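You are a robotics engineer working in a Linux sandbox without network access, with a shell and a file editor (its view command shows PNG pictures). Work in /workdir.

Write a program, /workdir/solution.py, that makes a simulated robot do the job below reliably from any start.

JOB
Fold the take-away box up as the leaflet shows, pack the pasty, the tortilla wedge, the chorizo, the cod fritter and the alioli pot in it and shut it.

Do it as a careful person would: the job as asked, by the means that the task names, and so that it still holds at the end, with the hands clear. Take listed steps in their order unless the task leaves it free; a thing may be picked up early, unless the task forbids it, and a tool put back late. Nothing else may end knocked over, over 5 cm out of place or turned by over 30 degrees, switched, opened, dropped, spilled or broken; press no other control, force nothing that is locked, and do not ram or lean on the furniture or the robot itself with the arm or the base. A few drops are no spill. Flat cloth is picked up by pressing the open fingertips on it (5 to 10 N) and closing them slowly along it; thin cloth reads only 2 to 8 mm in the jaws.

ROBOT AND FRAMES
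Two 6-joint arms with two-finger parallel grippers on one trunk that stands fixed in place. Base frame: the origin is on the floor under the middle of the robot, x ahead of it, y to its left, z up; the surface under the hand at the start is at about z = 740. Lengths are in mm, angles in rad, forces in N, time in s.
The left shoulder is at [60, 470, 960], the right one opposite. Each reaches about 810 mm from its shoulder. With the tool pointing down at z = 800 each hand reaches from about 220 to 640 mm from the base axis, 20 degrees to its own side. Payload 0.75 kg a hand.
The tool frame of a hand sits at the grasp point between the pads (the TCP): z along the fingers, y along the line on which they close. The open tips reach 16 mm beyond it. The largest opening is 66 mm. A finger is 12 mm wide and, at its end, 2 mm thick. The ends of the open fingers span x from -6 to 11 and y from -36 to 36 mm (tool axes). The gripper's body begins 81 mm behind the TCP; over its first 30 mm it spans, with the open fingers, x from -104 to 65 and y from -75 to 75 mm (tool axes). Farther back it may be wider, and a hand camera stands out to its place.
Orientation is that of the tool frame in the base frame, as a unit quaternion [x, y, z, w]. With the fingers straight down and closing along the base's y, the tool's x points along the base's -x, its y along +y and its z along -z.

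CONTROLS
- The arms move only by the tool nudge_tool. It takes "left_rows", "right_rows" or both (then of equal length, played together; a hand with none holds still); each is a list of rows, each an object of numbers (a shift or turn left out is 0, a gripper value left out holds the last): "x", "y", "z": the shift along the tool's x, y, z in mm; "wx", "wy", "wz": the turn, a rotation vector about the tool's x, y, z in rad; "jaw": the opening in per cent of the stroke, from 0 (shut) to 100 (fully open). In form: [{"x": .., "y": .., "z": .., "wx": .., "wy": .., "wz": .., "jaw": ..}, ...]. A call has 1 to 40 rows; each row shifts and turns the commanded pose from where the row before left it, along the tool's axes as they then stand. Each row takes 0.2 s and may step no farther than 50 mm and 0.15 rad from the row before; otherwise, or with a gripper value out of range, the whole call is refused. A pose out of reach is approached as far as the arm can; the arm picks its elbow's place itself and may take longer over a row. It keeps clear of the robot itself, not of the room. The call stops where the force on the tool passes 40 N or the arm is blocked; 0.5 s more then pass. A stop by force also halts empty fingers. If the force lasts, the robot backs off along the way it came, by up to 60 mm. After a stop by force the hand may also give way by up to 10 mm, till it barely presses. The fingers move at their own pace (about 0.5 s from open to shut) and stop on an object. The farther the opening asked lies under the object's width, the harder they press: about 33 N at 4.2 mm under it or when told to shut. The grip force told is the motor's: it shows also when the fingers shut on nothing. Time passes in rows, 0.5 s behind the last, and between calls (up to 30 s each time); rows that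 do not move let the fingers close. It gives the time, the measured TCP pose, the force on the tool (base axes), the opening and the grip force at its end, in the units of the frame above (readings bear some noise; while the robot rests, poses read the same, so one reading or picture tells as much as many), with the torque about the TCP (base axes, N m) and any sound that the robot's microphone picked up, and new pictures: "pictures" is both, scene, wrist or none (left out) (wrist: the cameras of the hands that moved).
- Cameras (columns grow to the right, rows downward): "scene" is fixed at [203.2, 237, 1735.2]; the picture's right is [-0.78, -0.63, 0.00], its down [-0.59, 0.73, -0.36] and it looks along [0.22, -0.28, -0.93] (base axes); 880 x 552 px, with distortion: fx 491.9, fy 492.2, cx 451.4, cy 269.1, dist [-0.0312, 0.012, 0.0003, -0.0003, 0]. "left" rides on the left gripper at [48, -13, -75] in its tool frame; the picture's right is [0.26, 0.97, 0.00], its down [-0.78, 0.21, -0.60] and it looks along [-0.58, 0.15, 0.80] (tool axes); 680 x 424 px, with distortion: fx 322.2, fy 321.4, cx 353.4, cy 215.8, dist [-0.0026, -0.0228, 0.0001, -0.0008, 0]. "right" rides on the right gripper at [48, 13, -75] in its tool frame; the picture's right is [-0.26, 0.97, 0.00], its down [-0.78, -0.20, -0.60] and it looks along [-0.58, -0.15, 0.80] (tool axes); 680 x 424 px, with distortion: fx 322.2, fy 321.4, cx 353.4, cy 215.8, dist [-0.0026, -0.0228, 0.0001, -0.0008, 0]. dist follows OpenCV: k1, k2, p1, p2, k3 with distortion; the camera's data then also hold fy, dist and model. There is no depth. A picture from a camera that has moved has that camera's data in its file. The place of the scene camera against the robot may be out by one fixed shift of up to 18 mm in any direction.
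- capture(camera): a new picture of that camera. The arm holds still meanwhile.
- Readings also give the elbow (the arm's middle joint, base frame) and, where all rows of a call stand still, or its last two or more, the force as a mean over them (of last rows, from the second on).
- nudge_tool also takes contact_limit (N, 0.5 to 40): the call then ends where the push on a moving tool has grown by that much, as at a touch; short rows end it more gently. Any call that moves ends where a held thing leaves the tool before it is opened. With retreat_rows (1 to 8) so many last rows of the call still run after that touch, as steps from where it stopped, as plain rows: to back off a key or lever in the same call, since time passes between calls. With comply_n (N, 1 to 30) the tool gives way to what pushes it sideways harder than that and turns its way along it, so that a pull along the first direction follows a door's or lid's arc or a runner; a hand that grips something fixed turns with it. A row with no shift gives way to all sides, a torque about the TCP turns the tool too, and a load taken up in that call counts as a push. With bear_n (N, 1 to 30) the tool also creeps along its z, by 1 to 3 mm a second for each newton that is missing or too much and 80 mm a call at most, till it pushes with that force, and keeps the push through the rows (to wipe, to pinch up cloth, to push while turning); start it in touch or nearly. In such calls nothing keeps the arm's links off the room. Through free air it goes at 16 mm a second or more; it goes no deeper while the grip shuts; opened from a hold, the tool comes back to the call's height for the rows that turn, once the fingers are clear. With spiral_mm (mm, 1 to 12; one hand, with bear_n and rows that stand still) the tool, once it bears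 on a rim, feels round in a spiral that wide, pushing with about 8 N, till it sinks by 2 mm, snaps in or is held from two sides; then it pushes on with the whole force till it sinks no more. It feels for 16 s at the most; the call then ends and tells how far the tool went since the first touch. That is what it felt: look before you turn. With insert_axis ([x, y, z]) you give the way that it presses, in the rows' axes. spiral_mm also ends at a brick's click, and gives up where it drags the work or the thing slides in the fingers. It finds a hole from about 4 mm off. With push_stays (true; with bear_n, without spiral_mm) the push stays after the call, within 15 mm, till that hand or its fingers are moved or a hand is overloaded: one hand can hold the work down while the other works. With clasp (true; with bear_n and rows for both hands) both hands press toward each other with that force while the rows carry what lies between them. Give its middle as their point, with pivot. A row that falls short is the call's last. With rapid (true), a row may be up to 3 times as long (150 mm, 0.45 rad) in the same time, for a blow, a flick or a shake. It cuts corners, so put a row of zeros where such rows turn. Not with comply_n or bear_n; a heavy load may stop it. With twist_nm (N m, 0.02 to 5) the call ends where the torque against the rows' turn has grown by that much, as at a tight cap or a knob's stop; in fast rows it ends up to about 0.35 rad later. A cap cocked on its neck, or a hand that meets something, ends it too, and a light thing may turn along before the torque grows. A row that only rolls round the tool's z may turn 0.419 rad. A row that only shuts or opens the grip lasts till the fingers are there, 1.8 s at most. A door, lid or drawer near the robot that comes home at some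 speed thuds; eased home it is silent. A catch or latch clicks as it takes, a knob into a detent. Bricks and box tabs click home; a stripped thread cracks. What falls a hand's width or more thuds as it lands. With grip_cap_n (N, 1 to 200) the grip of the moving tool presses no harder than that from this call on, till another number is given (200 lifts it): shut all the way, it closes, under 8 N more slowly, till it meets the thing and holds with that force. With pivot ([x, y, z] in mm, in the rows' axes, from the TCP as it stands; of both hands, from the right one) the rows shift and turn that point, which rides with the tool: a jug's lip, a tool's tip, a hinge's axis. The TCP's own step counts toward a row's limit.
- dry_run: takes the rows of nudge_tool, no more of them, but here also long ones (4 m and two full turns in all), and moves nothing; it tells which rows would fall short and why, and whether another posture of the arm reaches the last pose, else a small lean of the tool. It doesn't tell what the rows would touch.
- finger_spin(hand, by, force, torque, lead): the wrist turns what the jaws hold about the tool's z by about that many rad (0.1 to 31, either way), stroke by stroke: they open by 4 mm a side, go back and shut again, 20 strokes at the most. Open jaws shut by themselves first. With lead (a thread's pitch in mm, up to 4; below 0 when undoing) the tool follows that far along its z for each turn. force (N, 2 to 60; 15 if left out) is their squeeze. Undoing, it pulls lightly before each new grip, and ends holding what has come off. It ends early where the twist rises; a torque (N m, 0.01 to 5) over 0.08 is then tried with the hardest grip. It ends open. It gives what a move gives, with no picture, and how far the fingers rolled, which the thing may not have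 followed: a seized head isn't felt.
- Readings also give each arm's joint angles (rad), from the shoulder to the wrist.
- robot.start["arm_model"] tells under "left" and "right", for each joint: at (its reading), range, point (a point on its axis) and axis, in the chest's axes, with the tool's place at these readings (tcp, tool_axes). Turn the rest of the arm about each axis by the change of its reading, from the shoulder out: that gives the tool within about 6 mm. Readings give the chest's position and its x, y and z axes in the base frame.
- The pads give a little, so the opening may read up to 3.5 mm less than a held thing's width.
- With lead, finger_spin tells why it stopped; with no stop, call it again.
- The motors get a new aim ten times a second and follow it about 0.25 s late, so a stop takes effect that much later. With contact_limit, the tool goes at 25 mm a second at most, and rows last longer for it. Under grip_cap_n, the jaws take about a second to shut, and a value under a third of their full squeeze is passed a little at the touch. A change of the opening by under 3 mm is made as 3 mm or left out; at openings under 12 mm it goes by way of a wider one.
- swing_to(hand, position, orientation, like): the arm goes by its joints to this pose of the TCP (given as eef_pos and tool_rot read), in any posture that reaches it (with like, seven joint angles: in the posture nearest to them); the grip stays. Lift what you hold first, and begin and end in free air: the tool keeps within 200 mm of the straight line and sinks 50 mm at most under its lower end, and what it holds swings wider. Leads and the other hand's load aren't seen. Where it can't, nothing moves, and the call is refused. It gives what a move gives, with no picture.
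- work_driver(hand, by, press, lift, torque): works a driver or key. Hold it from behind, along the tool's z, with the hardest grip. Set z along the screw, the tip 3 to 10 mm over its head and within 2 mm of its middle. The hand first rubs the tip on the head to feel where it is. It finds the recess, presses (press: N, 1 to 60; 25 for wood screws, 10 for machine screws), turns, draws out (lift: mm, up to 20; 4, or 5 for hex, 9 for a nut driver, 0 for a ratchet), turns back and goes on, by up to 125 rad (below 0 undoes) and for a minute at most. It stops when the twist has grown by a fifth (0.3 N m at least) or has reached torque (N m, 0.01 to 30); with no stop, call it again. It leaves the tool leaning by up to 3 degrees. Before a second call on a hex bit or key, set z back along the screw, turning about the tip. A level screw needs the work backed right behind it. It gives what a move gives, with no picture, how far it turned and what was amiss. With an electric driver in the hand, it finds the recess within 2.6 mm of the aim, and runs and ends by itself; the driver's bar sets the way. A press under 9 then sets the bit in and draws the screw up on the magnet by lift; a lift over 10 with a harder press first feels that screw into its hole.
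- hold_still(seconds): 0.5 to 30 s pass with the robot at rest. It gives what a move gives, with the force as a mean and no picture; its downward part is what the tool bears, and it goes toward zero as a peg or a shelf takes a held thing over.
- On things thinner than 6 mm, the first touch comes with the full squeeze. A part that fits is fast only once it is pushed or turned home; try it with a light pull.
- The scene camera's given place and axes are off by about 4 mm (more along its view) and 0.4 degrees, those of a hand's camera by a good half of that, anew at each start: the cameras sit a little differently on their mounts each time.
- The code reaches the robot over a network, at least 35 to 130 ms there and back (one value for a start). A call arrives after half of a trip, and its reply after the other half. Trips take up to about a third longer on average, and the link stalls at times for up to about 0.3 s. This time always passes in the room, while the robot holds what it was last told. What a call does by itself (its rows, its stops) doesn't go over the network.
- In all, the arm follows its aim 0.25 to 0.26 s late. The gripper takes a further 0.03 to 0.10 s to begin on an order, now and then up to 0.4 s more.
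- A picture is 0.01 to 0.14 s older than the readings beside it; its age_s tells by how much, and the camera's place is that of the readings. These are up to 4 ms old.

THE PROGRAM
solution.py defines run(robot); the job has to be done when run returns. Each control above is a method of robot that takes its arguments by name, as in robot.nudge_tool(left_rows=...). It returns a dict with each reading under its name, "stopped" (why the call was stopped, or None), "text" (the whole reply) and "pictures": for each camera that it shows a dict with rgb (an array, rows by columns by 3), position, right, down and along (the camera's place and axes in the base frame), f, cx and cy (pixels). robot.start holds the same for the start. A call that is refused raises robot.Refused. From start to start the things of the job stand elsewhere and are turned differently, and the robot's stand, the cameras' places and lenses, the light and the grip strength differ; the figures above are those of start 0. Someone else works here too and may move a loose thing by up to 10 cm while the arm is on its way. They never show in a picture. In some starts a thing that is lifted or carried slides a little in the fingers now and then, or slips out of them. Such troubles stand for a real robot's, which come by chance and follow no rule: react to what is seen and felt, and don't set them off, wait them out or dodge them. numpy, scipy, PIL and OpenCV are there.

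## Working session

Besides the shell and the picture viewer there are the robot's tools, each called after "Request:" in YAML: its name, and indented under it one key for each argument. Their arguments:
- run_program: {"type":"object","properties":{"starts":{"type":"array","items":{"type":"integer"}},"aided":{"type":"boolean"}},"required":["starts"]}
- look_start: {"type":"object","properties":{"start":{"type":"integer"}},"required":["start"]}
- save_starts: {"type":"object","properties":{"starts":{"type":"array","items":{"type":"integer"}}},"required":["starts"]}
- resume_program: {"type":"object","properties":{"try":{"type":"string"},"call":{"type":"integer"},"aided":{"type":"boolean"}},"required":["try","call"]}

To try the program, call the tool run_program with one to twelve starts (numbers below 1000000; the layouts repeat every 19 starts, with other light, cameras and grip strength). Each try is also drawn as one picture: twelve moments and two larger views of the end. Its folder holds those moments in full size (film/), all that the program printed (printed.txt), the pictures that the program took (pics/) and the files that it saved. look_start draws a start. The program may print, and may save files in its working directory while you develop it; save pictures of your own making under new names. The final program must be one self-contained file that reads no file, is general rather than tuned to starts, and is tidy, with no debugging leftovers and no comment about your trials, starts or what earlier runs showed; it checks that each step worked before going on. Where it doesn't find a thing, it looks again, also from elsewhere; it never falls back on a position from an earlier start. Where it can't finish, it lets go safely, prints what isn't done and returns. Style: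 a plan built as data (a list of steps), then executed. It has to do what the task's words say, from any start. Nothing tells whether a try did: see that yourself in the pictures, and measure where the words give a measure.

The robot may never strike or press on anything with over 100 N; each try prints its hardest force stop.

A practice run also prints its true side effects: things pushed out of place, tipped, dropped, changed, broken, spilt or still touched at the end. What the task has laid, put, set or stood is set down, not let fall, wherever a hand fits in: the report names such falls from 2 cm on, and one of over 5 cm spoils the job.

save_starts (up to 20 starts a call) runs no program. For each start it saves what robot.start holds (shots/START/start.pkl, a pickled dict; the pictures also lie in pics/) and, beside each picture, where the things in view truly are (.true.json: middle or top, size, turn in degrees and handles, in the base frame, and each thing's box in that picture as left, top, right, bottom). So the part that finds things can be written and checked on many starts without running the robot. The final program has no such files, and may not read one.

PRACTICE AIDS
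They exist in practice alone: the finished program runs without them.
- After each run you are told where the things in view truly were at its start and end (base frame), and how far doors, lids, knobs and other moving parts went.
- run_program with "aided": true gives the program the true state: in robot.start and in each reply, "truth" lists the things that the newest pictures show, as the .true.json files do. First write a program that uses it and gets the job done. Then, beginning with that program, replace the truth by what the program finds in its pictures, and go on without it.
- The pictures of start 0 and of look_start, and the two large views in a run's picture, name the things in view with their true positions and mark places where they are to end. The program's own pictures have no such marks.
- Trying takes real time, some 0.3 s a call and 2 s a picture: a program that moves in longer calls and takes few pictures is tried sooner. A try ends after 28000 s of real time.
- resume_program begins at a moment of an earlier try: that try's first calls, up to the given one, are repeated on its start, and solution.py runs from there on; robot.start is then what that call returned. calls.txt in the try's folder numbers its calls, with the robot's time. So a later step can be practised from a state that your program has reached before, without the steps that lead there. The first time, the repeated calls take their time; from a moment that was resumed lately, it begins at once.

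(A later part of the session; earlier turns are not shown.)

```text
truly, at the start (base frame, mm): take-away box middle [429.0, 267.0, 741.0], turned -179.0 degrees; pasty middle [278.0, -255.0, 754.0], turned -86.0 degrees; take-away box inside top [429.0, 265.0, 743.0], turned -179.0 degrees; tortilla wedge middle [340.0, -255.0, 757.0], turned -90.0 degrees; chorizo middle [402.0, -255.0, 756.0], turned -96.0 degrees; cod fritter middle [460.0, -255.0, 758.0], turned -82.0 degrees; alioli pot middle [522.0, -255.0, 759.0], turned -90.0 degrees; take-away box right back ear middle [311.0, 139.0, 741.0], turned to 0.0 degrees (shut 90.0, open 0.0); take-away box right lid wing middle [323.0, 15.0, 741.0], turned to 0.0 degrees (shut 90.0, open 0.0); take-away box back wall middle [431.0, 141.0, 741.0], turned to -0.0 degrees (shut 90.0, open 0.0); take-away box lid middle [434.0, 21.0, 741.0], turned to 0.0 degrees (shut 90.0, open 0.0); black order tray middle [400.0, -255.0, 746.0], turned -90.0 degrees; take-away box right side middle [308.0, 265.0, 741.0], turned to 0.0 degrees (shut 90.0, open 0.0); take-away box lid flap middle [436.0, -95.0, 741.0], turned to 0.0 degrees (shut 90.0, open 0.0); take-away box left back ear middle [552.0, 144.0, 741.0], turned to 0.0 degrees (shut 90.0, open 0.0); take-away box left lid wing middle [544.0, 19.0, 741.0], turned to 0.0 degrees (shut 90.0, open 0.0)
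truly, at the end (base frame, mm): take-away box middle [378.0, 20.0, 741.0], turned -2.0 degrees; take-away box inside top [378.0, 22.0, 743.0], turned -2.0 degrees; take-away box left lid wing middle [288.0, 27.0, 771.0], turned to 95.3 degrees (shut 90.0, open 0.0); take-away box left side middle [281.0, 23.0, 766.0], turned to 89.5 degrees (shut 90.0, open 0.0); take-away box lid middle [378.0, 27.0, 789.0], turned to 92.7 degrees (shut 90.0, open 0.0); take-away box back wall middle [381.0, 122.0, 766.0], turned to 87.4 degrees (shut 90.0, open 0.0); black order tray middle [400.0, -255.0, 746.0], turned -90.0 degrees; take-away box wall top middle [375.0, -79.0, 790.0], turned to 80.8 degrees (shut 90.0, open 0.0); take-away box lid flap middle [375.0, -70.0, 770.0], turned to 87.0 degrees (shut 90.0, open 0.0); take-away box inner wall middle [375.0, -75.0, 767.0], turned to 98.3 degrees (shut 90.0, open 0.0); take-away box front wall middle [375.0, -82.0, 766.0], turned to 89.5 degrees (shut 90.0, open 0.0); take-away box right lid wing middle [470.0, 21.0, 770.0], turned to 90.4 degrees (shut 90.0, open 0.0); take-away box right side middle [475.0, 17.0, 766.0], turned to 89.5 degrees (shut 90.0, open 0.0)
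truly, parts that move: take-away box right back ear turns from 90 (shut) to 0 (open) degrees: 0 at the start, -7.8 to 152.2 on the way, 89.4 at the end; take-away box right lid wing turns from 90 (shut) to 0 (open) degrees: 0 at the start, -0.3 to 157.4 on the way, 90.4 at the end; take-away box back wall turns from 90 (shut) to 0 (open) degrees: -0 at the start, -0.7 to 90.5 on the way, 87.4 at the end; take-away box lid turns from 90 (shut) to 0 (open) degrees: 0 at the start, 0 to 92.7 on the way, 92.7 at the end; take-away box right side turns from 90 (shut) to 0 (open) degrees: 0 at the start, 0 to 139.7 on the way, 89.5 at the end; take-away box lid flap turns from 90 (shut) to 0 (open) degrees: 0 at the start, -10.6 to 135.9 on the way, 87 at the end; take-away box left back ear turns from 90 (shut) to 0 (open) degrees: 0 at the start, -1 to 146.3 on the way, 89.4 at the end; take-away box left lid wing turns from 90 (shut) to 0 (open) degrees: 0 at the start, 0 to 160.9 on the way, 95.3 at the end
The box is folded, packed and shut.

start 538: the program ran to its end; ended at 1324 s after 511 calls; force stops 0; side effects: none; picture: runs/134_start538/film.png
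truly, at the start (base frame, mm): take-away box middle [506.0, 285.0, 741.0], turned 178.0 degrees; pasty middle [378.0, -255.0, 754.0], turned -86.0 degrees; take-away box inside top [506.0, 284.0, 743.0], turned 178.0 degrees; tortilla wedge middle [440.0, -255.0, 757.0], turned -90.0 degrees; chorizo middle [502.0, -255.0, 756.0], turned -96.0 degrees; cod fritter middle [560.0, -255.0, 758.0], turned -82.0 degrees; alioli pot middle [622.0, -255.0, 759.0], turned -90.0 degrees; black order tray middle [500.0, -255.0, 746.0], turned -90.0 degrees; take-away box right lid wing middle [387.0, 40.0, 741.0], turned to 0.0 degrees (shut 90.0, open 0.0); take-away box right back ear middle [381.0, 164.0, 741.0], turned to 0.0 degrees (shut 90.0, open 0.0); take-away box lid middle [497.0, 39.0, 741.0], turned to 0.0 degrees (shut 90.0, open 0.0); take-away box back wall middle [502.0, 160.0, 741.0], turned to -0.0 degrees (shut 90.0, open 0.0); take-away box lid flap middle [494.0, -77.0, 741.0], turned to 0.0 degrees (shut 90.0, open 0.0); take-away box right side middle [385.0, 289.0, 741.0], turned to 0.0 degrees (shut 90.0, open 0.0); take-away box left lid wing middle [608.0, 32.0, 741.0], turned to 0.0 degrees (shut 90.0, open 0.0); take-away box left back ear middle [622.0, 156.0, 741.0], turned to 0.0 degrees (shut 90.0, open 0.0)
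truly, at the end (base frame, mm): take-away box middle [373.0, 18.0, 741.0], turned -3.0 degrees; take-away box left lid wing middle [282.0, 26.0, 771.0], turned to 91.5 degrees (shut 90.0, open 0.0); take-away box left side middle [277.0, 23.0, 766.0], turned to 89.4 degrees (shut 90.0, open 0.0); take-away box lid middle [374.0, 25.0, 790.0], turned to 92.1 degrees (shut 90.0, open 0.0); take-away box back wall middle [378.0, 121.0, 766.0], turned to 87.3 degrees (shut 90.0, open 0.0); take-away box wall top middle [368.0, -80.0, 790.0], turned to 80.6 degrees (shut 90.0, open 0.0); take-away box lid flap middle [369.0, -72.0, 772.0], turned to 87.4 degrees (shut 90.0, open 0.0); take-away box inner wall middle [369.0, -77.0, 767.0], turned to 98.4 degrees (shut 90.0, open 0.0); take-away box front wall middle [368.0, -84.0, 766.0], turned to 89.5 degrees (shut 90.0, open 0.0); black order tray middle [487.0, -258.0, 746.0], turned -90.0 degrees; take-away box right lid wing middle [465.0, 17.0, 771.0], turned to 90.6 degrees (shut 90.0, open 0.0); take-away box right side middle [470.0, 13.0, 766.0], turned to 89.5 degrees (shut 90.0, open 0.0)
truly, parts that move: take-away box right lid wing turns from 90 (shut) to 0 (open) degrees: 0 at the start, 0 to 158.3 on the way, 90.6 at the end; take-away box right back ear turns from 90 (shut) to 0 (open) degrees: 0 at the start, -7.6 to 154.2 on the way, 89.4 at the end; take-away box lid turns from 90 (shut) to 0 (open) degrees: 0 at the start, 0 to 92.2 on the way, 92.1 at the end; take-away box back wall turns from 90 (shut) to 0 (open) degrees: -0 at the start, -0.5 to 90.5 on the way, 87.3 at the end; take-away box lid flap turns from 90 (shut) to 0 (open) degrees: 0 at the start, -10.6 to 136.6 on the way, 87.4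 at the end; take-away box right side turns from 90 (shut) to 0 (open) degrees: 0 at the start, 0 to 139.5 on the way, 89.5 at the end; take-away box left lid wing turns from 90 (shut) to 0 (open) degrees: 0 at the start, 0 to 159.8 on the way, 91.5 at the end; take-away box left back ear turns from 90 (shut) to 0 (open) degrees: 0 at the start, -1 to 147.9 on the way, 89.4 at the end
Trying to pack the pasty: stopped in row 6 (right hand): the held thing left the tool; the commanded pose is now the measured one.
Trying to pack the tortilla wedge: stopped in row 6 (right hand): the held thing left the tool; the commanded pose is now the measured one.
Trying to pack the tortilla wedge: stopped in row 21 (right hand): the held thing left the tool; the commanded pose is now the measured one.
The box is folded, packed and shut.

start 539: the program ran to its end; ended at 1175 s after 426 calls; force stops 0; side effects: none; picture: runs/134_start539/film.png
truly, at the start (base frame, mm): take-away box middle [505.0, 225.0, 741.0], turned 166.0 degrees; pasty middle [328.0, -305.0, 754.0], turned -86.0 degrees; tortilla wedge middle [390.0, -305.0, 757.0], turned -90.0 degrees; chorizo middle [452.0, -305.0, 756.0], turned -96.0 degrees; cod fritter middle [510.0, -305.0, 758.0], turned -82.0 degrees; alioli pot middle [572.0, -305.0, 759.0], turned -90.0 degrees; black order tray middle [450.0, -305.0, 746.0], turned -90.0 degrees; take-away box right lid wing middle [335.0, 11.0, 741.0], turned to 0.0 degrees (shut 90.0, open 0.0); take-away box right back ear middle [357.0, 134.0, 741.0], turned to 0.0 degrees (shut 90.0, open 0.0); take-away box lid middle [443.0, -13.0, 741.0], turned to 0.0 degrees (shut 90.0, open 0.0); take-away box back wall middle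 [473.0, 104.0, 741.0], turned to -0.0 degrees (shut 90.0, open 0.0); take-away box lid flap middle [414.0, -125.0, 741.0], turned to 0.0 degrees (shut 90.0, open 0.0); take-away box left lid wing middle [550.0, -44.0, 741.0], turned to 0.0 degrees (shut 90.0, open 0.0); take-away box right side middle [388.0, 255.0, 741.0], turned to 0.0 degrees (shut 90.0, open 0.0); take-away box left back ear middle [590.0, 74.0, 741.0], turned to 0.0 degrees (shut 90.0, open 0.0); take-away box left side middle [621.0, 195.0, 741.0], turned to 0.0 degrees (shut 90.0, open 0.0)
truly, at the end (base frame, mm): take-away box middle [371.0, 21.0, 741.0], turned -2.0 degrees; take-away box inside top [371.0, 22.0, 743.0], turned -2.0 degrees; take-away box left lid wing middle [280.0, 27.0, 770.0], turned to 92.3 degrees (shut 90.0, open 0.0); take-away box left side middle [274.0, 24.0, 766.0], turned to 89.5 degrees (shut 90.0, open 0.0); take-away box lid middle [371.0, 28.0, 789.0], turned to 92.9 degrees (shut 90.0, open 0.0); take-away box back wall middle [374.0, 123.0, 766.0], turned to 87.4 degrees (shut 90.0, open 0.0); black order tray middle [450.0, -305.0, 746.0], turned -90.0 degrees; take-away box wall top middle [368.0, -78.0, 790.0], turned to 80.9 degrees (shut 90.0, open 0.0); take-away box lid flap middle [368.0, -70.0, 769.0], turned to 86.7 degrees (shut 90.0, open 0.0); take-away box inner wall middle [368.0, -74.0, 767.0], turned to 98.1 degrees (shut 90.0, open 0.0); take-away box front wall middle [368.0, -81.0, 766.0], turned to 89.5 degrees (shut 90.0, open 0.0); take-away box right lid wing middle [462.0, 22.0, 770.0], turned to 94.3 degrees (shut 90.0, open 0.0); take-away box right side middle [468.0, 18.0, 766.0], turned to 89.5 degrees (shut 90.0, open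 0.0); burger press plunger middle [610.0, -720.0, 1042.0], slid to -0.0 (shut 0.0, open 85.0)
truly, parts that move: take-away box right lid wing turns from 90 (shut) to 0 (open) degrees: 0 at the start, 0 to 159.7 on the way, 94.3 at the end; take-away box right back ear turns from 90 (shut) to 0 (open) degrees: 0 at the start, -8.4 to 149.8 on the way, 89.4 at the end; take-away box lid turns from 90 (shut) to 0 (open) degrees: 0 at the start, 0 to 92.9 on the way, 92.9 at the end; take-away box back wall turns from 90 (shut) to 0 (open) degrees: -0 at the start, -0.7 to 90.5 on the way, 87.4 at the end; take-away box lid flap turns from 90 (shut) to 0 (open) degrees: 0 at the start, -9.6 to 136.3 on the way, 86.7 at the end; take-away box left lid wing turns from 90 (shut) to 0 (open) degrees: 0 at the start, 0 to 160.5 on the way, 92.3 at the end; take-away box right side turns from 90 (shut) to 0 (open) degrees: 0 at the start, 0 to 139.9 on the way, 89.5 at the end; take-away box left back ear turns from 90 (shut) to 0 (open) degrees: 0 at the start, -1 to 146.1 on the way, 89.4 at the end
The box is folded, packed and shut.

start 540: the program ran to its end; ended at 1190 s after 421 calls; force stops 0; side effects: none; picture: runs/134_start540/film.png
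truly, at the start (base frame, mm): take-away box middle [466.0, 279.0, 741.0], turned -174.0 degrees; pasty middle [278.0, -255.0, 754.0], turned -86.0 degrees; take-away box inside top [466.0, 277.0, 743.0], turned -174.0 degrees; tortilla wedge middle [340.0, -255.0, 757.0], turned -90.0 degrees; chorizo middle [402.0, -255.0, 756.0], turned -96.0 degrees; cod fritter middle [460.0, -255.0, 758.0], turned -82.0 degrees; alioli pot middle [522.0, -255.0, 759.0], turned -90.0 degrees; take-away box right back ear middle [359.0, 142.0, 741.0], turned to 0.0 degrees (shut 90.0, open 0.0); black order tray middle [400.0, -255.0, 746.0], turned -90.0 degrees; take-away box back wall middle [479.0, 154.0, 741.0], turned to -0.0 degrees (shut 90.0, open 0.0); take-away box right side middle [346.0, 267.0, 741.0], turned to 0.0 degrees (shut 90.0, open 0.0); take-away box right lid wing middle [381.0, 19.0, 741.0], turned to 0.0 degrees (shut 90.0, open 0.0); take-away box lid middle [491.0, 34.0, 741.0], turned to 0.0 degrees (shut 90.0, open 0.0); take-away box lid flap middle [503.0, -81.0, 741.0], turned to 0.0 degrees (shut 90.0, open 0.0); take-away box left back ear middle [599.0, 167.0, 741.0], turned to 0.0 degrees (shut 90.0, open 0.0); take-away box left lid wing middle [602.0, 42.0, 741.0], turned to 0.0 degrees (shut 90.0, open 0.0)
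truly, at the end (base frame, mm): take-away box inside top [375.0, 21.0, 743.0], turned -2.0 degrees; take-away box left lid wing middle [283.0, 26.0, 770.0], turned to 91.1 degrees (shut 90.0, open 0.0); take-away box left side middle [278.0, 22.0, 766.0], turned to 89.5 degrees (shut 90.0, open 0.0); take-away box lid middle [375.0, 27.0, 789.0], turned to 93.1 degrees (shut 90.0, open 0.0); take-away box back wall middle [378.0, 122.0, 766.0], turned to 87.4 degrees (shut 90.0, open 0.0); black order tray middle [400.0, -255.0, 746.0], turned -90.0 degrees; take-away box wall top middle [372.0, -79.0, 790.0], turned to 81.3 degrees (shut 90.0, open 0.0); take-away box inner wall middle [372.0, -75.0, 767.0], turned to 97.8 degrees (shut 90.0, open 0.0); take-away box front wall middle [372.0, -82.0, 766.0], turned to 89.5 degrees (shut 90.0, open 0.0); burger press plunger middle [560.0, -670.0, 1042.0], slid to -0.0 (shut 0.0, open 85.0); take-away box right lid wing middle [467.0, 21.0, 770.0], turned to 89.1 degrees (shut 90.0, open 0.0); take-away box right side middle [472.0, 17.0, 766.0], turned to 89.5 degrees (shut 90.0, open 0.0); mince ball middle [535.0, -839.0, 893.0], turned -90.0 degrees
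truly, parts that move: take-away box right back ear turns from 90 (shut) to 0 (open) degrees: 0 at the start, -7.6 to 147.6 on the way, 89.4 at the end; take-away box back wall turns from 90 (shut) to 0 (open) degrees: -0 at the start, -0.3 to 90.5 on the way, 87.4 at the end; take-away box right side turns from 90 (shut) to 0 (open) degrees: 0 at the start, 0 to 139.5 on the way, 89.5 at the end; take-away box right lid wing turns from 90 (shut) to 0 (open) degrees: 0 at the start, 0 to 158.1 on the way, 89.1 at the end; take-away box lid turns from 90 (shut) to 0 (open) degrees: 0 at the start, 0 to 93.1 on the way, 93.1 at the end; take-away box lid flap turns from 90 (shut) to 0 (open) degrees: 0 at the start, -9.4 to 135.1 on the way, 86.6 at the end; take-away box left back ear turns from 90 (shut) to 0 (open) degrees: 0 at the start, -0.9 to 147.1 on the way, 89.4 at the end; take-away box left lid wing turns from 90 (shut) to 0 (open) degrees: 0 at the start, 0 to 159.4 on the way, 91.1 at the end
The box is folded, packed and shut.

start 541: the program ran to its end; ended at 1296 s after 482 calls; force stops 0; side effects: none; picture: runs/134_start541/film.png
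truly, at the start (base frame, mm): take-away box middle [500.0, 295.0, 741.0], turned 180.0 degrees; pasty middle [378.0, -205.0, 754.0], turned -86.0 degrees; take-away box inside top [500.0, 293.0, 743.0], turned 180.0 degrees; tortilla wedge middle [440.0, -205.0, 757.0], turned -90.0 degrees; chorizo middle [502.0, -205.0, 756.0], turned -96.0 degrees; cod fritter middle [560.0, -205.0, 758.0], turned -82.0 degrees; alioli pot middle [622.0, -205.0, 759.0], turned -90.0 degrees; take-away box right back ear middle [380.0, 169.0, 741.0], turned to 0.0 degrees (shut 90.0, open 0.0); take-away box right lid wing middle [389.0, 45.0, 741.0], turned to 0.0 degrees (shut 90.0, open 0.0); take-away box back wall middle [500.0, 169.0, 741.0], turned to -0.0 degrees (shut 90.0, open 0.0); take-away box right side middle [379.0, 295.0, 741.0], turned to 0.0 degrees (shut 90.0, open 0.0); take-away box lid middle [500.0, 48.0, 741.0], turned to 0.0 degrees (shut 90.0, open 0.0); mince ball middle [635.0, -789.0, 893.0], turned -90.0 degrees; take-away box lid flap middle [500.0, -68.0, 741.0], turned to 0.0 degrees (shut 90.0, open 0.0); burger press plunger middle [660.0, -620.0, 1042.0], slid to -0.0 (shut 0.0, open 85.0); side plate middle [655.0, -815.0, 874.0], turned -90.0 degrees
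truly, at the end (base frame, mm): take-away box middle [382.0, 11.0, 741.0], turned -1.0 degrees; take-away box inside top [382.0, 12.0, 743.0], turned -1.0 degrees; take-away box left lid wing middle [292.0, 17.0, 767.0], turned to 95.3 degrees (shut 90.0, open 0.0); take-away box left side middle [285.0, 13.0, 766.0], turned to 89.6 degrees (shut 90.0, open 0.0); take-away box lid middle [382.0, 18.0, 786.0], turned to 94.4 degrees (shut 90.0, open 0.0); take-away box back wall middle [384.0, 113.0, 766.0], turned to 87.5 degrees (shut 90.0, open 0.0); take-away box wall top middle [379.0, -88.0, 790.0], turned to 82.3 degrees (shut 90.0, open 0.0); take-away box lid flap middle [380.0, -80.0, 763.0], turned to 85.3 degrees (shut 90.0, open 0.0); take-away box inner wall middle [379.0, -84.0, 767.0], turned to 96.7 degrees (shut 90.0, open 0.0); take-away box front wall middle [379.0, -91.0, 766.0], turned to 89.5 degrees (shut 90.0, open 0.0); take-away box right lid wing middle [474.0, 13.0, 767.0], turned to 90.8 degrees (shut 90.0, open 0.0); take-away box right side middle [478.0, 8.0, 766.0], turned to 89.6 degrees (shut 90.0, open 0.0); black order tray middle [500.0, -205.0, 746.0], turned -90.0 degrees
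truly, parts that move: take-away box right back ear turns from 90 (shut) to 0 (open) degrees: 0 at the start, -7.7 to 155 on the way, 89.4 at the end; take-away box right lid wing turns from 90 (shut) to 0 (open) degrees: 0 at the start, 0 to 157.7 on the way, 90.8 at the end; take-away box back wall turns from 90 (shut) to 0 (open) degrees: -0 at the start, -0.9 to 90.5 on the way, 87.5 at the end; take-away box right side turns from 90 (shut) to 0 (open) degrees: 0 at the start, 0 to 139.6 on the way, 89.6 at the end; take-away box lid turns from 90 (shut) to 0 (open) degrees: 0 at the start, 0 to 94.5 on the way, 94.4 at the end; take-away box lid flap turns from 90 (shut) to 0 (open) degrees: 0 at the start, -9.2 to 135.6 on the way, 85.3 at the end; burger press plunger slides from 0 (shut) to 85 (open) mm: -0 at the start, -0 to -0 on the way, -0 at the end; take-away box front wall turns from 90 (shut) to 0 (open) degrees: -0 at the start, -0.1 to 91.2 on the way, 89.5 at the end
Trying to pack the chorizo: the chorizo is no longer there.
Trying to shut the box: the box can't be made out.
The box is folded, packed and shut.

start 542: the program ran to its end; ended at 1161 s after 415 calls; force stops 0; side effects: none; picture: runs/134_start542/film.png
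truly, at the start (base frame, mm): take-away box middle [499.0, 334.0, 741.0], turned 171.0 degrees; pasty middle [328.0, -205.0, 754.0], turned -86.0 degrees; take-away box inside top [499.0, 332.0, 743.0], turned 171.0 degrees; tortilla wedge middle [390.0, -205.0, 757.0], turned -90.0 degrees; chorizo middle [452.0, -205.0, 756.0], turned -96.0 degrees; cod fritter middle [510.0, -205.0, 758.0], turned -82.0 degrees; alioli pot middle [572.0, -205.0, 759.0], turned -90.0 degrees; take-away box right lid wing middle [350.0, 105.0, 741.0], turned to 0.0 degrees (shut 90.0, open 0.0); take-away box right back ear middle [360.0, 230.0, 741.0], turned to 0.0 degrees (shut 90.0, open 0.0); take-away box lid middle [460.0, 91.0, 741.0], turned to 0.0 degrees (shut 90.0, open 0.0); take-away box back wall middle [479.0, 210.0, 741.0], turned to -0.0 degrees (shut 90.0, open 0.0); black order tray middle [450.0, -205.0, 746.0], turned -90.0 degrees; take-away box lid flap middle [441.0, -24.0, 741.0], turned to 0.0 degrees (shut 90.0, open 0.0); take-away box right side middle [380.0, 353.0, 741.0], turned to 0.0 degrees (shut 90.0, open 0.0); take-away box left lid wing middle [569.0, 70.0, 741.0], turned to 0.0 degrees (shut 90.0, open 0.0); take-away box left back ear middle [598.0, 191.0, 741.0], turned to 0.0 degrees (shut 90.0, open 0.0)
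truly, at the end (base frame, mm): take-away box inside top [377.0, 19.0, 743.0], turned -2.0 degrees; take-away box left lid wing middle [285.0, 25.0, 769.0], turned to 89.0 degrees (shut 90.0, open 0.0); take-away box left side middle [280.0, 21.0, 766.0], turned to 89.5 degrees (shut 90.0, open 0.0); take-away box lid middle [377.0, 25.0, 788.0], turned to 93.3 degrees (shut 90.0, open 0.0); take-away box back wall middle [380.0, 120.0, 766.0], turned to 87.4 degrees (shut 90.0, open 0.0); take-away box wall top middle [374.0, -81.0, 790.0], turned to 80.6 degrees (shut 90.0, open 0.0); take-away box lid flap middle [374.0, -73.0, 768.0], turned to 86.4 degrees (shut 90.0, open 0.0); take-away box inner wall middle [374.0, -77.0, 767.0], turned to 98.4 degrees (shut 90.0, open 0.0); take-away box front wall middle [374.0, -84.0, 766.0], turned to 89.5 degrees (shut 90.0, open 0.0); burger press plunger middle [610.0, -620.0, 1042.0], slid to -0.0 (shut 0.0, open 85.0); black order tray middle [449.0, -205.0, 746.0], turned -90.0 degrees; take-away box right lid wing middle [469.0, 19.0, 769.0], turned to 90.5 degrees (shut 90.0, open 0.0); take-away box right side middle [473.0, 14.0, 766.0], turned to 89.5 degrees (shut 90.0, open 0.0); mince ball middle [585.0, -789.0, 893.0], turned -90.0 degrees; fork drawer middle [419.0, -803.0, 736.0], slid to 0.0 (shut 0.0, open 352.0)
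truly, parts that move: take-away box right lid wing turns from 90 (shut) to 0 (open) degrees: 0 at the start, 0 to 158.3 on the way, 90.5 at the end; take-away box right back ear turns from 90 (shut) to 0 (open) degrees: 0 at the start, -8.5 to 147.3 on the way, 89.4 at the end; take-away box lid turns from 90 (shut) to 0 (open) degrees: 0 at the start, 0 to 93.3 on the way, 93.3 at the end; take-away box back wall turns from 90 (shut) to 0 (open) degrees: -0 at the start, -0.5 to 90.5 on the way, 87.4 at the end; take-away box lid flap turns from 90 (shut) to 0 (open) degrees: 0 at the start, -8.1 to 136.2 on the way, 86.4 at the end; take-away box right side turns from 90 (shut) to 0 (open) degrees: 0 at the start, 0 to 139.9 on the way, 89.5 at the end; take-away box left lid wing turns from 90 (shut) to 0 (open) degrees: 0 at the start, 0 to 158 on the way, 89 at the end; take-away box left back ear turns from 90 (shut) to 0 (open) degrees: 0 at the start, -1 to 143.3 on the way, 89.4 at the end
The box is folded, packed and shut.

start 543: the program ran to its end; ended at 1162 s after 427 calls; force stops 0; side effects: none; picture: runs/134_start543/film.png
truly, at the start (base frame, mm): take-away box middle [477.0, 214.0, 741.0], turned 169.0 degrees; pasty middle [328.0, -305.0, 754.0], turned -86.0 degrees; take-away box inside top [476.0, 212.0, 743.0], turned 169.0 degrees; tortilla wedge middle [390.0, -305.0, 757.0], turned -90.0 degrees; chorizo middle [452.0, -305.0, 756.0], turned -96.0 degrees; cod fritter middle [510.0, -305.0, 758.0], turned -82.0 degrees; alioli pot middle [572.0, -305.0, 759.0], turned -90.0 degrees; take-away box right back ear middle [334.0, 114.0, 741.0], turned to 0.0 degrees (shut 90.0, open 0.0); take-away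 box right lid wing middle [320.0, -10.0, 741.0], turned to 0.0 degrees (shut 90.0, open 0.0); take-away box back wall middle [452.0, 90.0, 741.0], turned to -0.0 degrees (shut 90.0, open 0.0); take-away box lid middle [429.0, -28.0, 741.0], turned to 0.0 degrees (shut 90.0, open 0.0); take-away box right side middle [358.0, 237.0, 741.0], turned to 0.0 degrees (shut 90.0, open 0.0); take-away box lid flap middle [407.0, -142.0, 741.0], turned to 0.0 degrees (shut 90.0, open 0.0); black order tray middle [450.0, -305.0, 746.0], turned -90.0 degrees; take-away box left back ear middle [571.0, 68.0, 741.0], turned to 0.0 degrees (shut 90.0, open 0.0); take-away box left lid wing middle [537.0, -52.0, 741.0], turned to 0.0 degrees (shut 90.0, open 0.0)
truly, at the end (base frame, mm): take-away box middle [380.0, 25.0, 741.0], turned -1.0 degrees; take-away box inside top [380.0, 26.0, 743.0], turned -1.0 degrees; take-away box left lid wing middle [290.0, 30.0, 769.0], turned to 95.9 degrees (shut 90.0, open 0.0); take-away box left side middle [284.0, 26.0, 766.0], turned to 89.5 degrees (shut 90.0, open 0.0); take-away box lid middle [380.0, 32.0, 788.0], turned to 93.5 degrees (shut 90.0, open 0.0); take-away box back wall middle [382.0, 127.0, 766.0], turned to 87.5 degrees (shut 90.0, open 0.0); black order tray middle [450.0, -305.0, 746.0], turned -90.0 degrees; take-away box wall top middle [379.0, -74.0, 790.0], turned to 80.7 degrees (shut 90.0, open 0.0); take-away box lid flap middle [379.0, -66.0, 766.0], turned to 86.2 degrees (shut 90.0, open 0.0); take-away box inner wall middle [379.0, -70.0, 767.0], turned to 98.3 degrees (shut 90.0, open 0.0); take-away box front wall middle [379.0, -77.0, 766.0], turned to 89.5 degrees (shut 90.0, open 0.0); take-away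 box right lid wing middle [471.0, 27.0, 769.0], turned to 94.5 degrees (shut 90.0, open 0.0); take-away box right side middle [477.0, 23.0, 766.0], turned to 89.5 degrees (shut 90.0, open 0.0); burger press plunger middle [610.0, -720.0, 1042.0], slid to -0.0 (shut 0.0, open 85.0)
truly, parts that move: take-away box right back ear turns from 90 (shut) to 0 (open) degrees: 0 at the start, -7 to 148.4 on the way, 89.4 at the end; take-away box right lid wing turns from 90 (shut) to 0 (open) degrees: 0 at the start, 0 to 160 on the way, 94.5 at the end; take-away box back wall turns from 90 (shut) to 0 (open) degrees: -0 at the start, -0.6 to 90.5 on the way, 87.5 at the end; take-away box lid turns from 90 (shut) to 0 (open) degrees: 0 at the start, 0 to 93.5 on the way, 93.5 at the end; take-away box right side turns from 90 (shut) to 0 (open) degrees: 0 at the start, 0 to 139.3 on the way, 89.5 at the end; take-away box lid flap turns from 90 (shut) to 0 (open) degrees: 0 at the start, -9.1 to 135.7 on the way, 86.2 at the end; take-away box left back ear turns from 90 (shut) to 0 (open) degrees: 0 at the start, -0.9 to 146.5 on the way, 89.4 at the end; take-away box left lid wing turns from 90 (shut) to 0 (open) degrees: 0 at the start, 0 to 162.2 on the way, 95.9 at the end
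The box is folded, packed and shut.

start 544: the program ran to its end; ended at 1184 s after 435 calls; force stops 0; side effects: none; picture: runs/134_start544/film.png
truly, at the start (base frame, mm): take-away box middle [494.0, 290.0, 741.0], turned 179.0 degrees; pasty middle [328.0, -255.0, 754.0], turned -86.0 degrees; take-away box inside top [494.0, 288.0, 743.0], turned 179.0 degrees; tortilla wedge middle [390.0, -255.0, 757.0], turned -90.0 degrees; chorizo middle [452.0, -255.0, 756.0], turned -96.0 degrees; cod fritter middle [510.0, -255.0, 758.0], turned -82.0 degrees; alioli pot middle [572.0, -255.0, 759.0], turned -90.0 degrees; take-away box right back ear middle [371.0, 167.0, 741.0], turned to 0.0 degrees (shut 90.0, open 0.0); take-away box right lid wing middle [379.0, 42.0, 741.0], turned to 0.0 degrees (shut 90.0, open 0.0); take-away box back wall middle [492.0, 164.0, 741.0], turned to -0.0 degrees (shut 90.0, open 0.0); take-away box lid middle [490.0, 44.0, 741.0], turned to 0.0 degrees (shut 90.0, open 0.0); take-away box right side middle [373.0, 292.0, 741.0], turned to 0.0 degrees (shut 90.0, open 0.0); black order tray middle [450.0, -255.0, 746.0], turned -90.0 degrees; take-away box lid flap middle [488.0, -72.0, 741.0], turned to 0.0 degrees (shut 90.0, open 0.0); take-away box left lid wing middle [601.0, 39.0, 741.0], turned to 0.0 degrees (shut 90.0, open 0.0); take-away box left back ear middle [612.0, 163.0, 741.0], turned to 0.0 degrees (shut 90.0, open 0.0)
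truly, at the end (base frame, mm): take-away box middle [370.0, 20.0, 741.0], turned -2.0 degrees; take-away box left lid wing middle [280.0, 26.0, 771.0], turned to 94.6 degrees (shut 90.0, open 0.0); take-away box left side middle [274.0, 22.0, 766.0], turned to 89.5 degrees (shut 90.0, open 0.0); take-away box lid middle [371.0, 27.0, 790.0], turned to 92.5 degrees (shut 90.0, open 0.0); take-away box back wall middle [373.0, 122.0, 766.0], turned to 87.4 degrees (shut 90.0, open 0.0); take-away box wall top middle [368.0, -79.0, 790.0], turned to 80.7 degrees (shut 90.0, open 0.0); black order tray middle [447.0, -255.0, 746.0], turned -90.0 degrees; take-away box lid flap middle [368.0, -70.0, 770.0], turned to 87.1 degrees (shut 90.0, open 0.0); take-away box inner wall middle [368.0, -75.0, 767.0], turned to 98.4 degrees (shut 90.0, open 0.0); take-away box front wall middle [367.0, -82.0, 766.0], turned to 89.5 degrees (shut 90.0, open 0.0); take-away box right lid wing middle [462.0, 21.0, 771.0], turned to 89.7 degrees (shut 90.0, open 0.0); take-away box right side middle [467.0, 17.0, 766.0], turned to 89.5 degrees (shut 90.0, open 0.0); burger press plunger middle [610.0, -670.0, 1042.0], slid to -0.0 (shut 0.0, open 85.0)
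truly, parts that move: take-away box right back ear turns from 90 (shut) to 0 (open) degrees: 0 at the start, -6.8 to 151.7 on the way, 89.4 at the end; take-away box right lid wing turns from 90 (shut) to 0 (open) degrees: 0 at the start, 0 to 158.9 on the way, 89.7 at the end; take-away box back wall turns from 90 (shut) to 0 (open) degrees: -0 at the start, -0.3 to 90.5 on the way, 87.4 at the end; take-away box lid turns from 90 (shut) to 0 (open) degrees: 0 at the start, 0 to 92.5 on the way, 92.5 at the end; take-away box right side turns from 90 (shut) to 0 (open) degrees: 0 at the start, 0 to 139 on the way, 89.5 at the end; take-away box lid flap turns from 90 (shut) to 0 (open) degrees: 0 at the start, -10.2 to 136.8 on the way, 87.1 at the end; take-away box left lid wing turns from 90 (shut) to 0 (open) degrees: 0 at the start, 0 to 160.4 on the way, 94.6 at the end; take-away box left back ear turns from 90 (shut) to 0 (open) degrees: 0 at the start, -1 to 144.2 on the way, 89.4 at the end
The box is folded, packed and shut.

start 545: the program ran to its end; ended at 240 s after 144 calls; force stops 3, the hardest at 40 N; side effects: burger press ram is still touched; picture: runs/134_start545/film.png
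truly, at the start (base frame, mm): take-away box middle [492.0, 364.0, 741.0], turned -175.0 degrees; pasty middle [328.0, -155.0, 754.0], turned -86.0 degrees; take-away box inside top [492.0, 362.0, 743.0], turned -175.0 degrees; tortilla wedge middle [390.0, -155.0, 757.0], turned -90.0 degrees; chorizo middle [452.0, -155.0, 756.0], turned -96.0 degrees; cod fritter middle [510.0, -155.0, 758.0], turned -82.0 degrees; alioli pot middle [572.0, -155.0, 759.0], turned -90.0 degrees; mince ball middle [585.0, -739.0, 893.0], turned -90.0 degrees; side plate middle [605.0, -765.0, 874.0], turned -90.0 degrees; take-away box right back ear middle [382.0, 229.0, 741.0], turned to 0.0 degrees (shut 90.0, open 0.0); burger press plunger middle [610.0, -570.0, 1042.0], slid to -0.0 (shut 0.0, open 85.0); fork drawer middle [419.0, -753.0, 736.0], slid to 0.0 (shut 0.0, open 352.0); take-away box right lid wing middle [402.0, 106.0, 741.0], turned to 0.0 degrees (shut 90.0, open 0.0); take-away box right side middle [372.0, 354.0, 741.0], turned to 0.0 degrees (shut 90.0, open 0.0); take-away box back wall middle [502.0, 238.0, 741.0], turned to -0.0 degrees (shut 90.0, open 0.0); take-away box lid middle [512.0, 118.0, 741.0], turned to 0.0 degrees (shut 90.0, open 0.0)
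truly, at the end (base frame, mm): take-away box middle [492.0, 364.0, 741.0], turned -175.0 degrees; pasty middle [328.0, -155.0, 754.0], turned -86.0 degrees; take-away box inside top [492.0, 362.0, 743.0], turned -175.0 degrees; tortilla wedge middle [390.0, -155.0, 757.0], turned -90.0 degrees; chorizo middle [452.0, -155.0, 756.0], turned -96.0 degrees; cod fritter middle [510.0, -155.0, 758.0], turned -82.0 degrees; alioli pot middle [572.0, -155.0, 759.0], turned -90.0 degrees; mince ball middle [585.0, -739.0, 893.0], turned -90.0 degrees; burger press plunger middle [610.0, -570.0, 1042.0], slid to -0.0 (shut 0.0, open 85.0); side plate middle [605.0, -765.0, 874.0], turned -90.0 degrees; take-away box back wall middle [502.0, 238.0, 741.0], turned to -0.0 degrees (shut 90.0, open 0.0); take-away box left back ear middle [622.0, 249.0, 741.0], turned to 0.0 degrees (shut 90.0, open 0.0); salad spinner crank middle [900.0, -659.0, 1046.0], turned to -0.0 degrees (shut 0.0, open 360.0); take-away box left side middle [612.0, 374.0, 741.0], turned to 0.0 degrees (shut 90.0, open 0.0); take-away box right back ear middle [382.0, 229.0, 741.0], turned to 0.0 degrees (shut 90.0, open 0.0); take-away box right side middle [372.0, 354.0, 741.0], turned to 0.0 degrees (shut 90.0, open 0.0)
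truly, parts that move: take-away box right back ear turns from 90 (shut) to 0 (open) degrees: 0 at the start, 0 to 0 on the way, 0 at the end; burger press plunger slides from 0 (shut) to 85 (open) mm: -0 at the start, -0 to -0 on the way, -0 at the end; fork drawer slides from 0 (shut) to 352 (open) mm: 0 at the start, 0 to 0 on the way, 0 at the end; take-away box right lid wing turns from 90 (shut) to 0 (open) degrees: 0 at the start, 0 to 0 on the way, 0 at the end; take-away box right side turns from 90 (shut) to 0 (open) degrees: 0 at the start, 0 to 0 on the way, 0 at the end; take-away box back wall turns from 90 (shut) to 0 (open) degrees: -0 at the start, -0 to -0 on the way, -0 at the end; take-away box lid turns from 90 (shut) to 0 (open) degrees: 0 at the start, 0 to 0 on the way, 0 at the end; take-away box wall top turns from 90 (shut) to 0 (open) degrees: -0 at the start, -0 to -0 on the way, -0 at the end
Trying to gauge the right arm: stopped in row 13 (right hand): the arm was blocked (hand on something outside); the commanded pose is now the measured one.
Trying to gauge the right arm: stopped in row 6 (right hand): the arm was blocked (hand on something outside); the commanded pose is now the measured one.
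Trying to gauge the right arm: stopped in row 5 (right hand): the arm was blocked (hand on something outside); the commanded pose is now the measured one.
Trying to gauge the right arm: stopped in row 5 (right hand): the arm was blocked (hand on something outside); the commanded pose is now the measured one.
Trying to gauge the right arm: stopped in row 5 (right hand): the arm was blocked (hand on something outside); the commanded pose is now the measured one.
Trying to gauge the right arm: stopped in row 5 (right hand): the arm was blocked (hand on something outside); the commanded pose is now the measured one.
Gave up, as stopped in row 5 (right hand): the arm was blocked (hand on something outside); the commanded pose is now the measured one. Not done: gauge the right arm, find the food, take hold of the flap, fold up the near side, fold up the far side, fold in the far back ear, fold in the far front ear, fold in the near front ear, fold in the near back ear, crease the front wall, roll the front wall over the ears, click the tabs into their slots, fold up the back wall, turn the box toward the food, fold the near wing, press the crease of the near wing, fold the far wing, press the crease of the far wing, fold the flap, draw the box near, pack the pasty, pack the tortilla wedge, pack the chorizo, pack the cod fritter, pack the alioli pot, shut the box.
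```

```bash
cd /workdir; ls runs/134_start545/pics/*.png | xargs -n1 basename | tr '\n' ' '; sed -n 38,75p runs/134_start545/calls.txt | cut -c1-60 | tr '\n' ';'; echo; sed -n '/^class Rig/,/^# -----/p' solution.py
```

```text
000_left.png 000_right.png 000_scene.png 003_scene.png 006_left.png 010_left.png 013_left.png 016_left.png 019_left.png 021_left.png 026_left.png 030_left.png 033_left.png 036_left.png 039_left.png 042_left.png 045_scene.png 048_left.png 048_scene.png 074_left.png 074_scene.png 076_left.png 076_scene.png 097_left.png 097_scene.png 099_left.png 099_scene.png 115_left.png 115_scene.png 117_left.png 117_scene.png 133_left.png 133_scene.png 135_left.png 135_scene.png 151_left.png 151_scene.png 153_left.png 153_scene.png 38 120.9 s nudge_tool;39 121.7 s swing_to;40 122.7 s nudge_tool;41 123.8 s nudge_tool;42 125.0 s nudge_tool;43 126.6 s nudge_tool;44 127.4 s swing_to;45 128.4 s nudge_tool;46 129.4 s nudge_tool;47 130.6 s nudge_tool;48 132.2 s nudge_tool;49 133.1 s swing_to;50 133.9 s swing_to;51 134.9 s nudge_tool;52 136.2 s nudge_tool;53 137.1 s swing_to;54 137.9 s swing_to;55 138.9 s nudge_tool;56 141.2 s nudge_tool;57 142.1 s nudge_tool;58 143.0 s nudge_tool;59 143.9 s nudge_tool;60 146.0 s nudge_tool;61 146.8 s swing_to;62 147.6 s swing_to;63 148.7 s nudge_tool;64 149.5 s swing_to;65 150.5 s nudge_tool;66 151.5 s nudge_tool;67 152.8 s nudge_tool;68 154.4 s nudge_tool;69 155.2 s swing_to;70 156.2 s nudge_tool;71 157.2 s nudge_tool;72 158.4 s nudge_tool;73 159.9 s nudge_tool;74 160.7 s swing_to;75 161.6 s swing_to;
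class Rig:
    """The robot: moves its arms and takes its pictures."""

    def __init__(self, robot):
        self.robot = robot
        self.arms = {side: Arm(side, robot.start) for side in ("left", "right")}
        self.left, self.right = self.arms.values()
        self.reply, self.clicks = robot.start, 0
        self.far = 590.0  # the table is known to be free up to this x, and the leaflet behind it leans back
        self.tray = -80.0  # the food stands to the right of this y

    def call(self, name, **arguments):
        try:
            self.reply = getattr(self.robot, name)(**arguments)
        except self.robot.Refused as refusal:
            raise Trouble(f"the robot refuses: {refusal}") from None
        self.clicks += str(self.reply.get("heard")).count("click")
        for arm in self.arms.values():
            arm.read(self.reply)
        return self.reply

    def anchor(self, arm):
        """Gives the arm an absolute command where it stands, so that the rows have a known origin."""
        q = arm.q - sum(arm.lag(arm.q)) / 2
        p, R = arm.forward(q)
        like = np.insert(q * arm.signs, 2, 0.0)
        self.call("swing_to", hand=arm.side, position=p.tolist(), like=like.tolist(),
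                  orientation=Rotation.from_matrix(R).as_quat().tolist())
        arm.take_command(q)

    def play(self, paths, loose=False, **options):
        """Runs each arm along its path of (joint readings, point that pushes, push, opening).

        With loose, it is no mishap that the card slips from between the fingers.
        """
        first, last = 0, len(next(iter(paths.values())))
        while first < last:
            rows, marks = {arm: [] for arm in paths}, []
            while first < last and len(marks) < 37:
                commands = {arm: arm.plan(*path[first][:3]) for arm, path in paths.items()}
                sizes = [np.linalg.norm(arm.step(command), axis=1) / (47, 0.14) for arm, command in commands.items()]
                count = int(np.max(sizes)) + 1
                for arm, command in commands.items():
                    rows[arm] += [arm.row(q, paths[arm][first][3]) for q in np.linspace(arm.command, command, count + 1)[1:]]
                marks += [first] * count
                first += 1
            reply = self.call("nudge_tool", **{arm.side + "_rows": rows[arm] for arm in paths}, **options)
            stop = reply["stopped"] or next((reply[key] for key in reply if "out of reach" in key), None)
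            if not stop:
                continue
            idle = {arm: [(arm.aim, arm.pushed_at, arm.push, None)] * 2 for arm in self.arms.values() if arm not in paths}
            for arm in self.arms.values():  # a stop drops the commands of both arms
                self.anchor(arm)
            if idle:
                self.play(idle, loose=True)
            if not (loose and "left the tool" in stop):
                raise Trouble(stop)
            row = re.search(r"row (\d+)", stop)
            first = marks[min(int(row[1]), len(marks)) - 1 if row else 0]

    def together(self, moves, step=20.0, **options):
        """Moves each tool straight through its poses, in step with the other."""
        paths = {arm: [] for arm in moves}
        now = {arm: (*arm.pose(arm.aim), arm.push) for arm in moves}
        for poses in zip(*moves.values()):
            count = 1
            for (p, R, before), (target, Q, local, _, push) in zip(now.values(), poses):
                count = max(count, np.linalg.norm(target - p - R @ local) / step, np.linalg.norm(push - before) / 7,
                            np.linalg.norm(turn_vector(R.T @ Q)) * max(150 / step, 9))
            count = int(np.ceil(count))
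            for arm, (target, Q, local, gap, push) in zip(moves, poses):
                p, R, before = now[arm]
                start, swing = p + R @ local, turn_vector(R.T @ Q)
                for t in np.arange(1, count + 1) / count:
                    S, point, force = R @ turn(swing * t), start + (target - start) * t, before + (push - before) * t
                    q = arm.reach(point - S @ local, S)
                    paths[arm].append((q, point, force, gap))
                now[arm] = target - Q @ local, Q, push
        self.play(paths, **options)

    def line(self, arm, poses, **options):
        self.together({arm: poses}, **options)

    def clearance(self, arm, gap, box, fingers=True):
        """A function that tells, for a list of postures, how far the arm keeps from all that is known to be there."""
        other = self.right if arm is self.left else self.left
        middles, radii = other.balls(other.q, other.gap)
        card = box.distances() if box else None

        def measure(postures):
            points, sizes = map(np.concatenate, zip(*(arm.balls(q, gap) for q in postures)))
            behind = np.maximum(self.far - points[:, 0] + 0.36 * (points[:, 2] - TABLE), self.tray - points[:, 1])
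            rooms = [points[:, 2] - TABLE, behind * 0.94,
                     block_distance(points, *STAND), block_distance(points, vec(200, -450, 0), vec(700, self.tray, FOOD_TOP)),
                     (np.linalg.norm(points[:, None] - middles, axis=2) - radii).min(1),
                     block_distance(points, arm.shoulder - 130 * EZ, arm.shoulder + 30 * EZ) - 100]
            room = np.min(rooms + ([card(points)] if card else []), 0) - sizes
            return room.reshape(len(postures), -1)[:, 0 if fingers else 8:].min(1)

        return measure

    def ease(self, arm, poses):
        """How far these poses keep from the arm's limits and from obstacles: 1 is ample, and under 0 won't do."""
        path = [arm.posture(pose) for pose in poses]
        if any(q is None for q in path):
            return -np.inf
        q = np.array(path)
        limits = np.minimum(q - JOINT_RANGE[:, 0], JOINT_RANGE[:, 1] - q).min()
        return min(limits / 0.2, (q[:, 2].min() - 0.35) / 0.2, (q[:, 4].min() - 0.15) / 0.3,
                   (0.8 - np.abs(np.diff(q, axis=0)).max(initial=0)) / 0.3, self.clearance(arm, 30, None, False)(q).min() / 20)

    def travel(self, arm, pose, box):
        """Goes through free air, joint by joint evenly, and by way of other postures where something is in the way."""
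        start, goal = arm.aim, arm.reach(pose.point - pose.axes @ pose.local, pose.axes)
        measure = self.clearance(arm, max(arm.gap, pose.gap or 0), box)
        ends = measure([start, goal])

        def postures(vias):
            corners, path = [start, *vias, goal], []
            for a, b in zip(corners, corners[1:]):
                count = int(np.ceil(max(np.abs(b - a)[:3].sum() / 0.07, np.abs(b - a)[3:].sum() / 0.1, 1)))
                path += list(np.linspace(a, b, count + 1)[1:])
            return path

        def shortfall(path):
            rows = np.arange(1, len(path) + 1)
            wanted = np.minimum(np.minimum(ends[0] - 2 + 2 * rows, ends[1] - 2 + 2 * (len(path) - rows)), 35)
            return (wanted - measure(path)).max()

        def drawn(q):
            p, R = arm.pose(q)
            ways = [arm.solve(p + up * EZ - back * R[:, 2], R) for up, back in ((50, 0), (110, 0), (0, 60), (170, 0))]
            return [way for way in ways if way is not None] + [q - lift * vec(0, 1, 0, 0, 0, 0) for lift in (0.2, 0.4)]

        firsts, lasts = drawn(start), drawn(goal)
        routes = [[]] + [[q] for q in firsts + lasts] + [[a, b] for a in firsts for b in lasts]
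        routes += [[a, (a + b) / 2 - vec(0, lift, 0, 0, 0, 0), b] for a in firsts for b in lasts for lift in (0.25, 0.5)]
        best, least = None, np.inf
        for path in sorted(map(postures, routes), key=len):
            short = shortfall(path) if np.min(path, 0)[1] > -1.2 else np.inf
            if short < least:
                best, least = path, short
            if least <= 0:
                break
        if least > 25:
            raise Trouble(f"the {arm.side} hand finds no free way")
        self.play({arm: [(q, None, np.zeros(3), pose.gap) for q in best]})
        if arm.shortfall() > 12:  # an overloaded arm drops its command even where no call is stopped
            self.anchor(arm)
            self.play({arm: [(goal, None, np.zeros(3), pose.gap)] * 2})


# ---------------------------------------------------------------- the box
```

View /workdir/runs/134_start545/film.png

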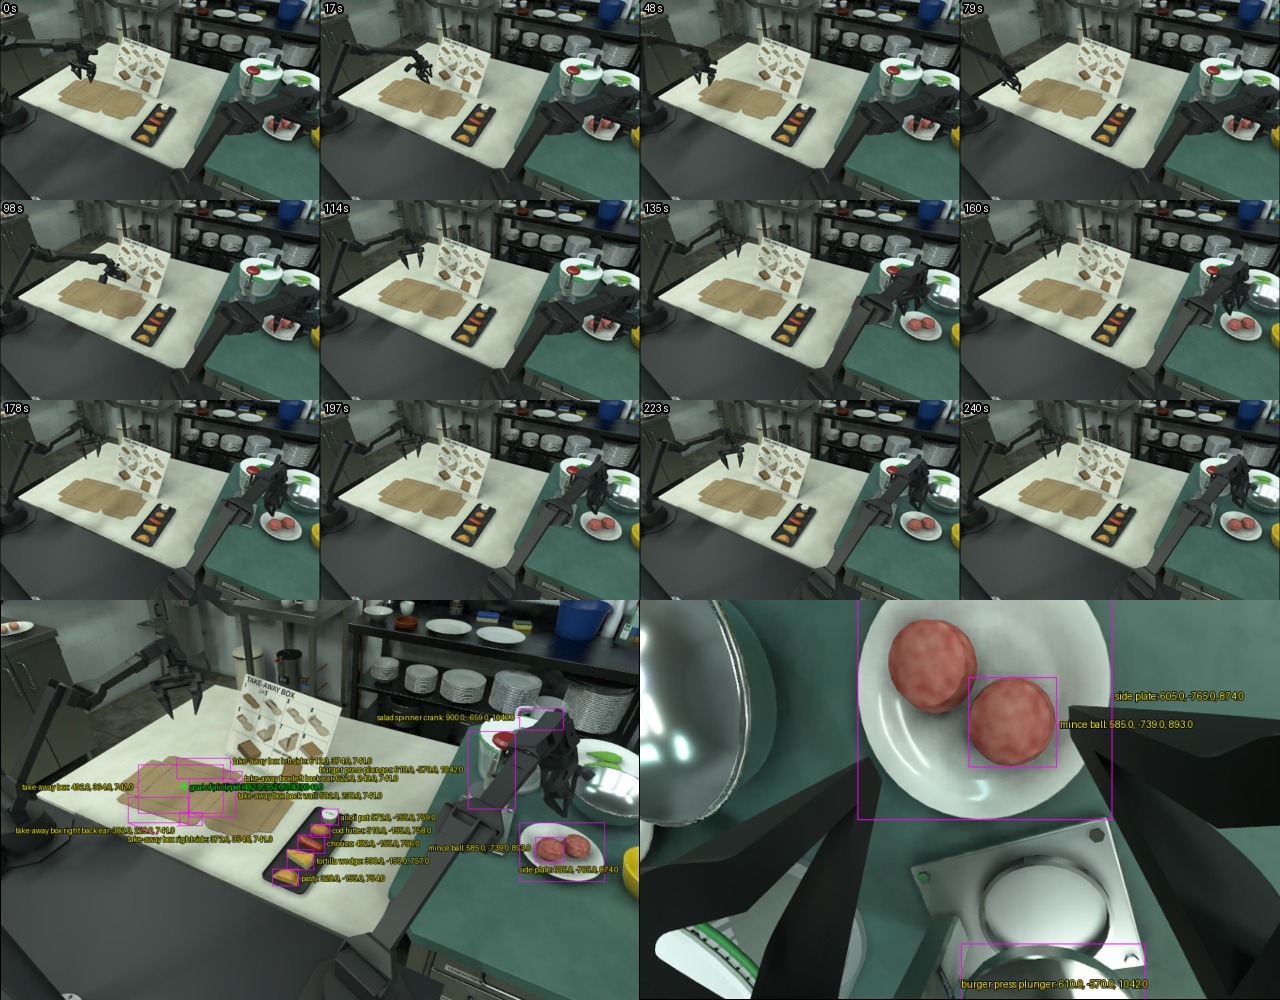

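Request:
save_starts:
  starts: [545]

```text
shots/545: start.pkl, pics/000_scene.true.json, pics/000_right.true.json, pics/000_left.true.json
```

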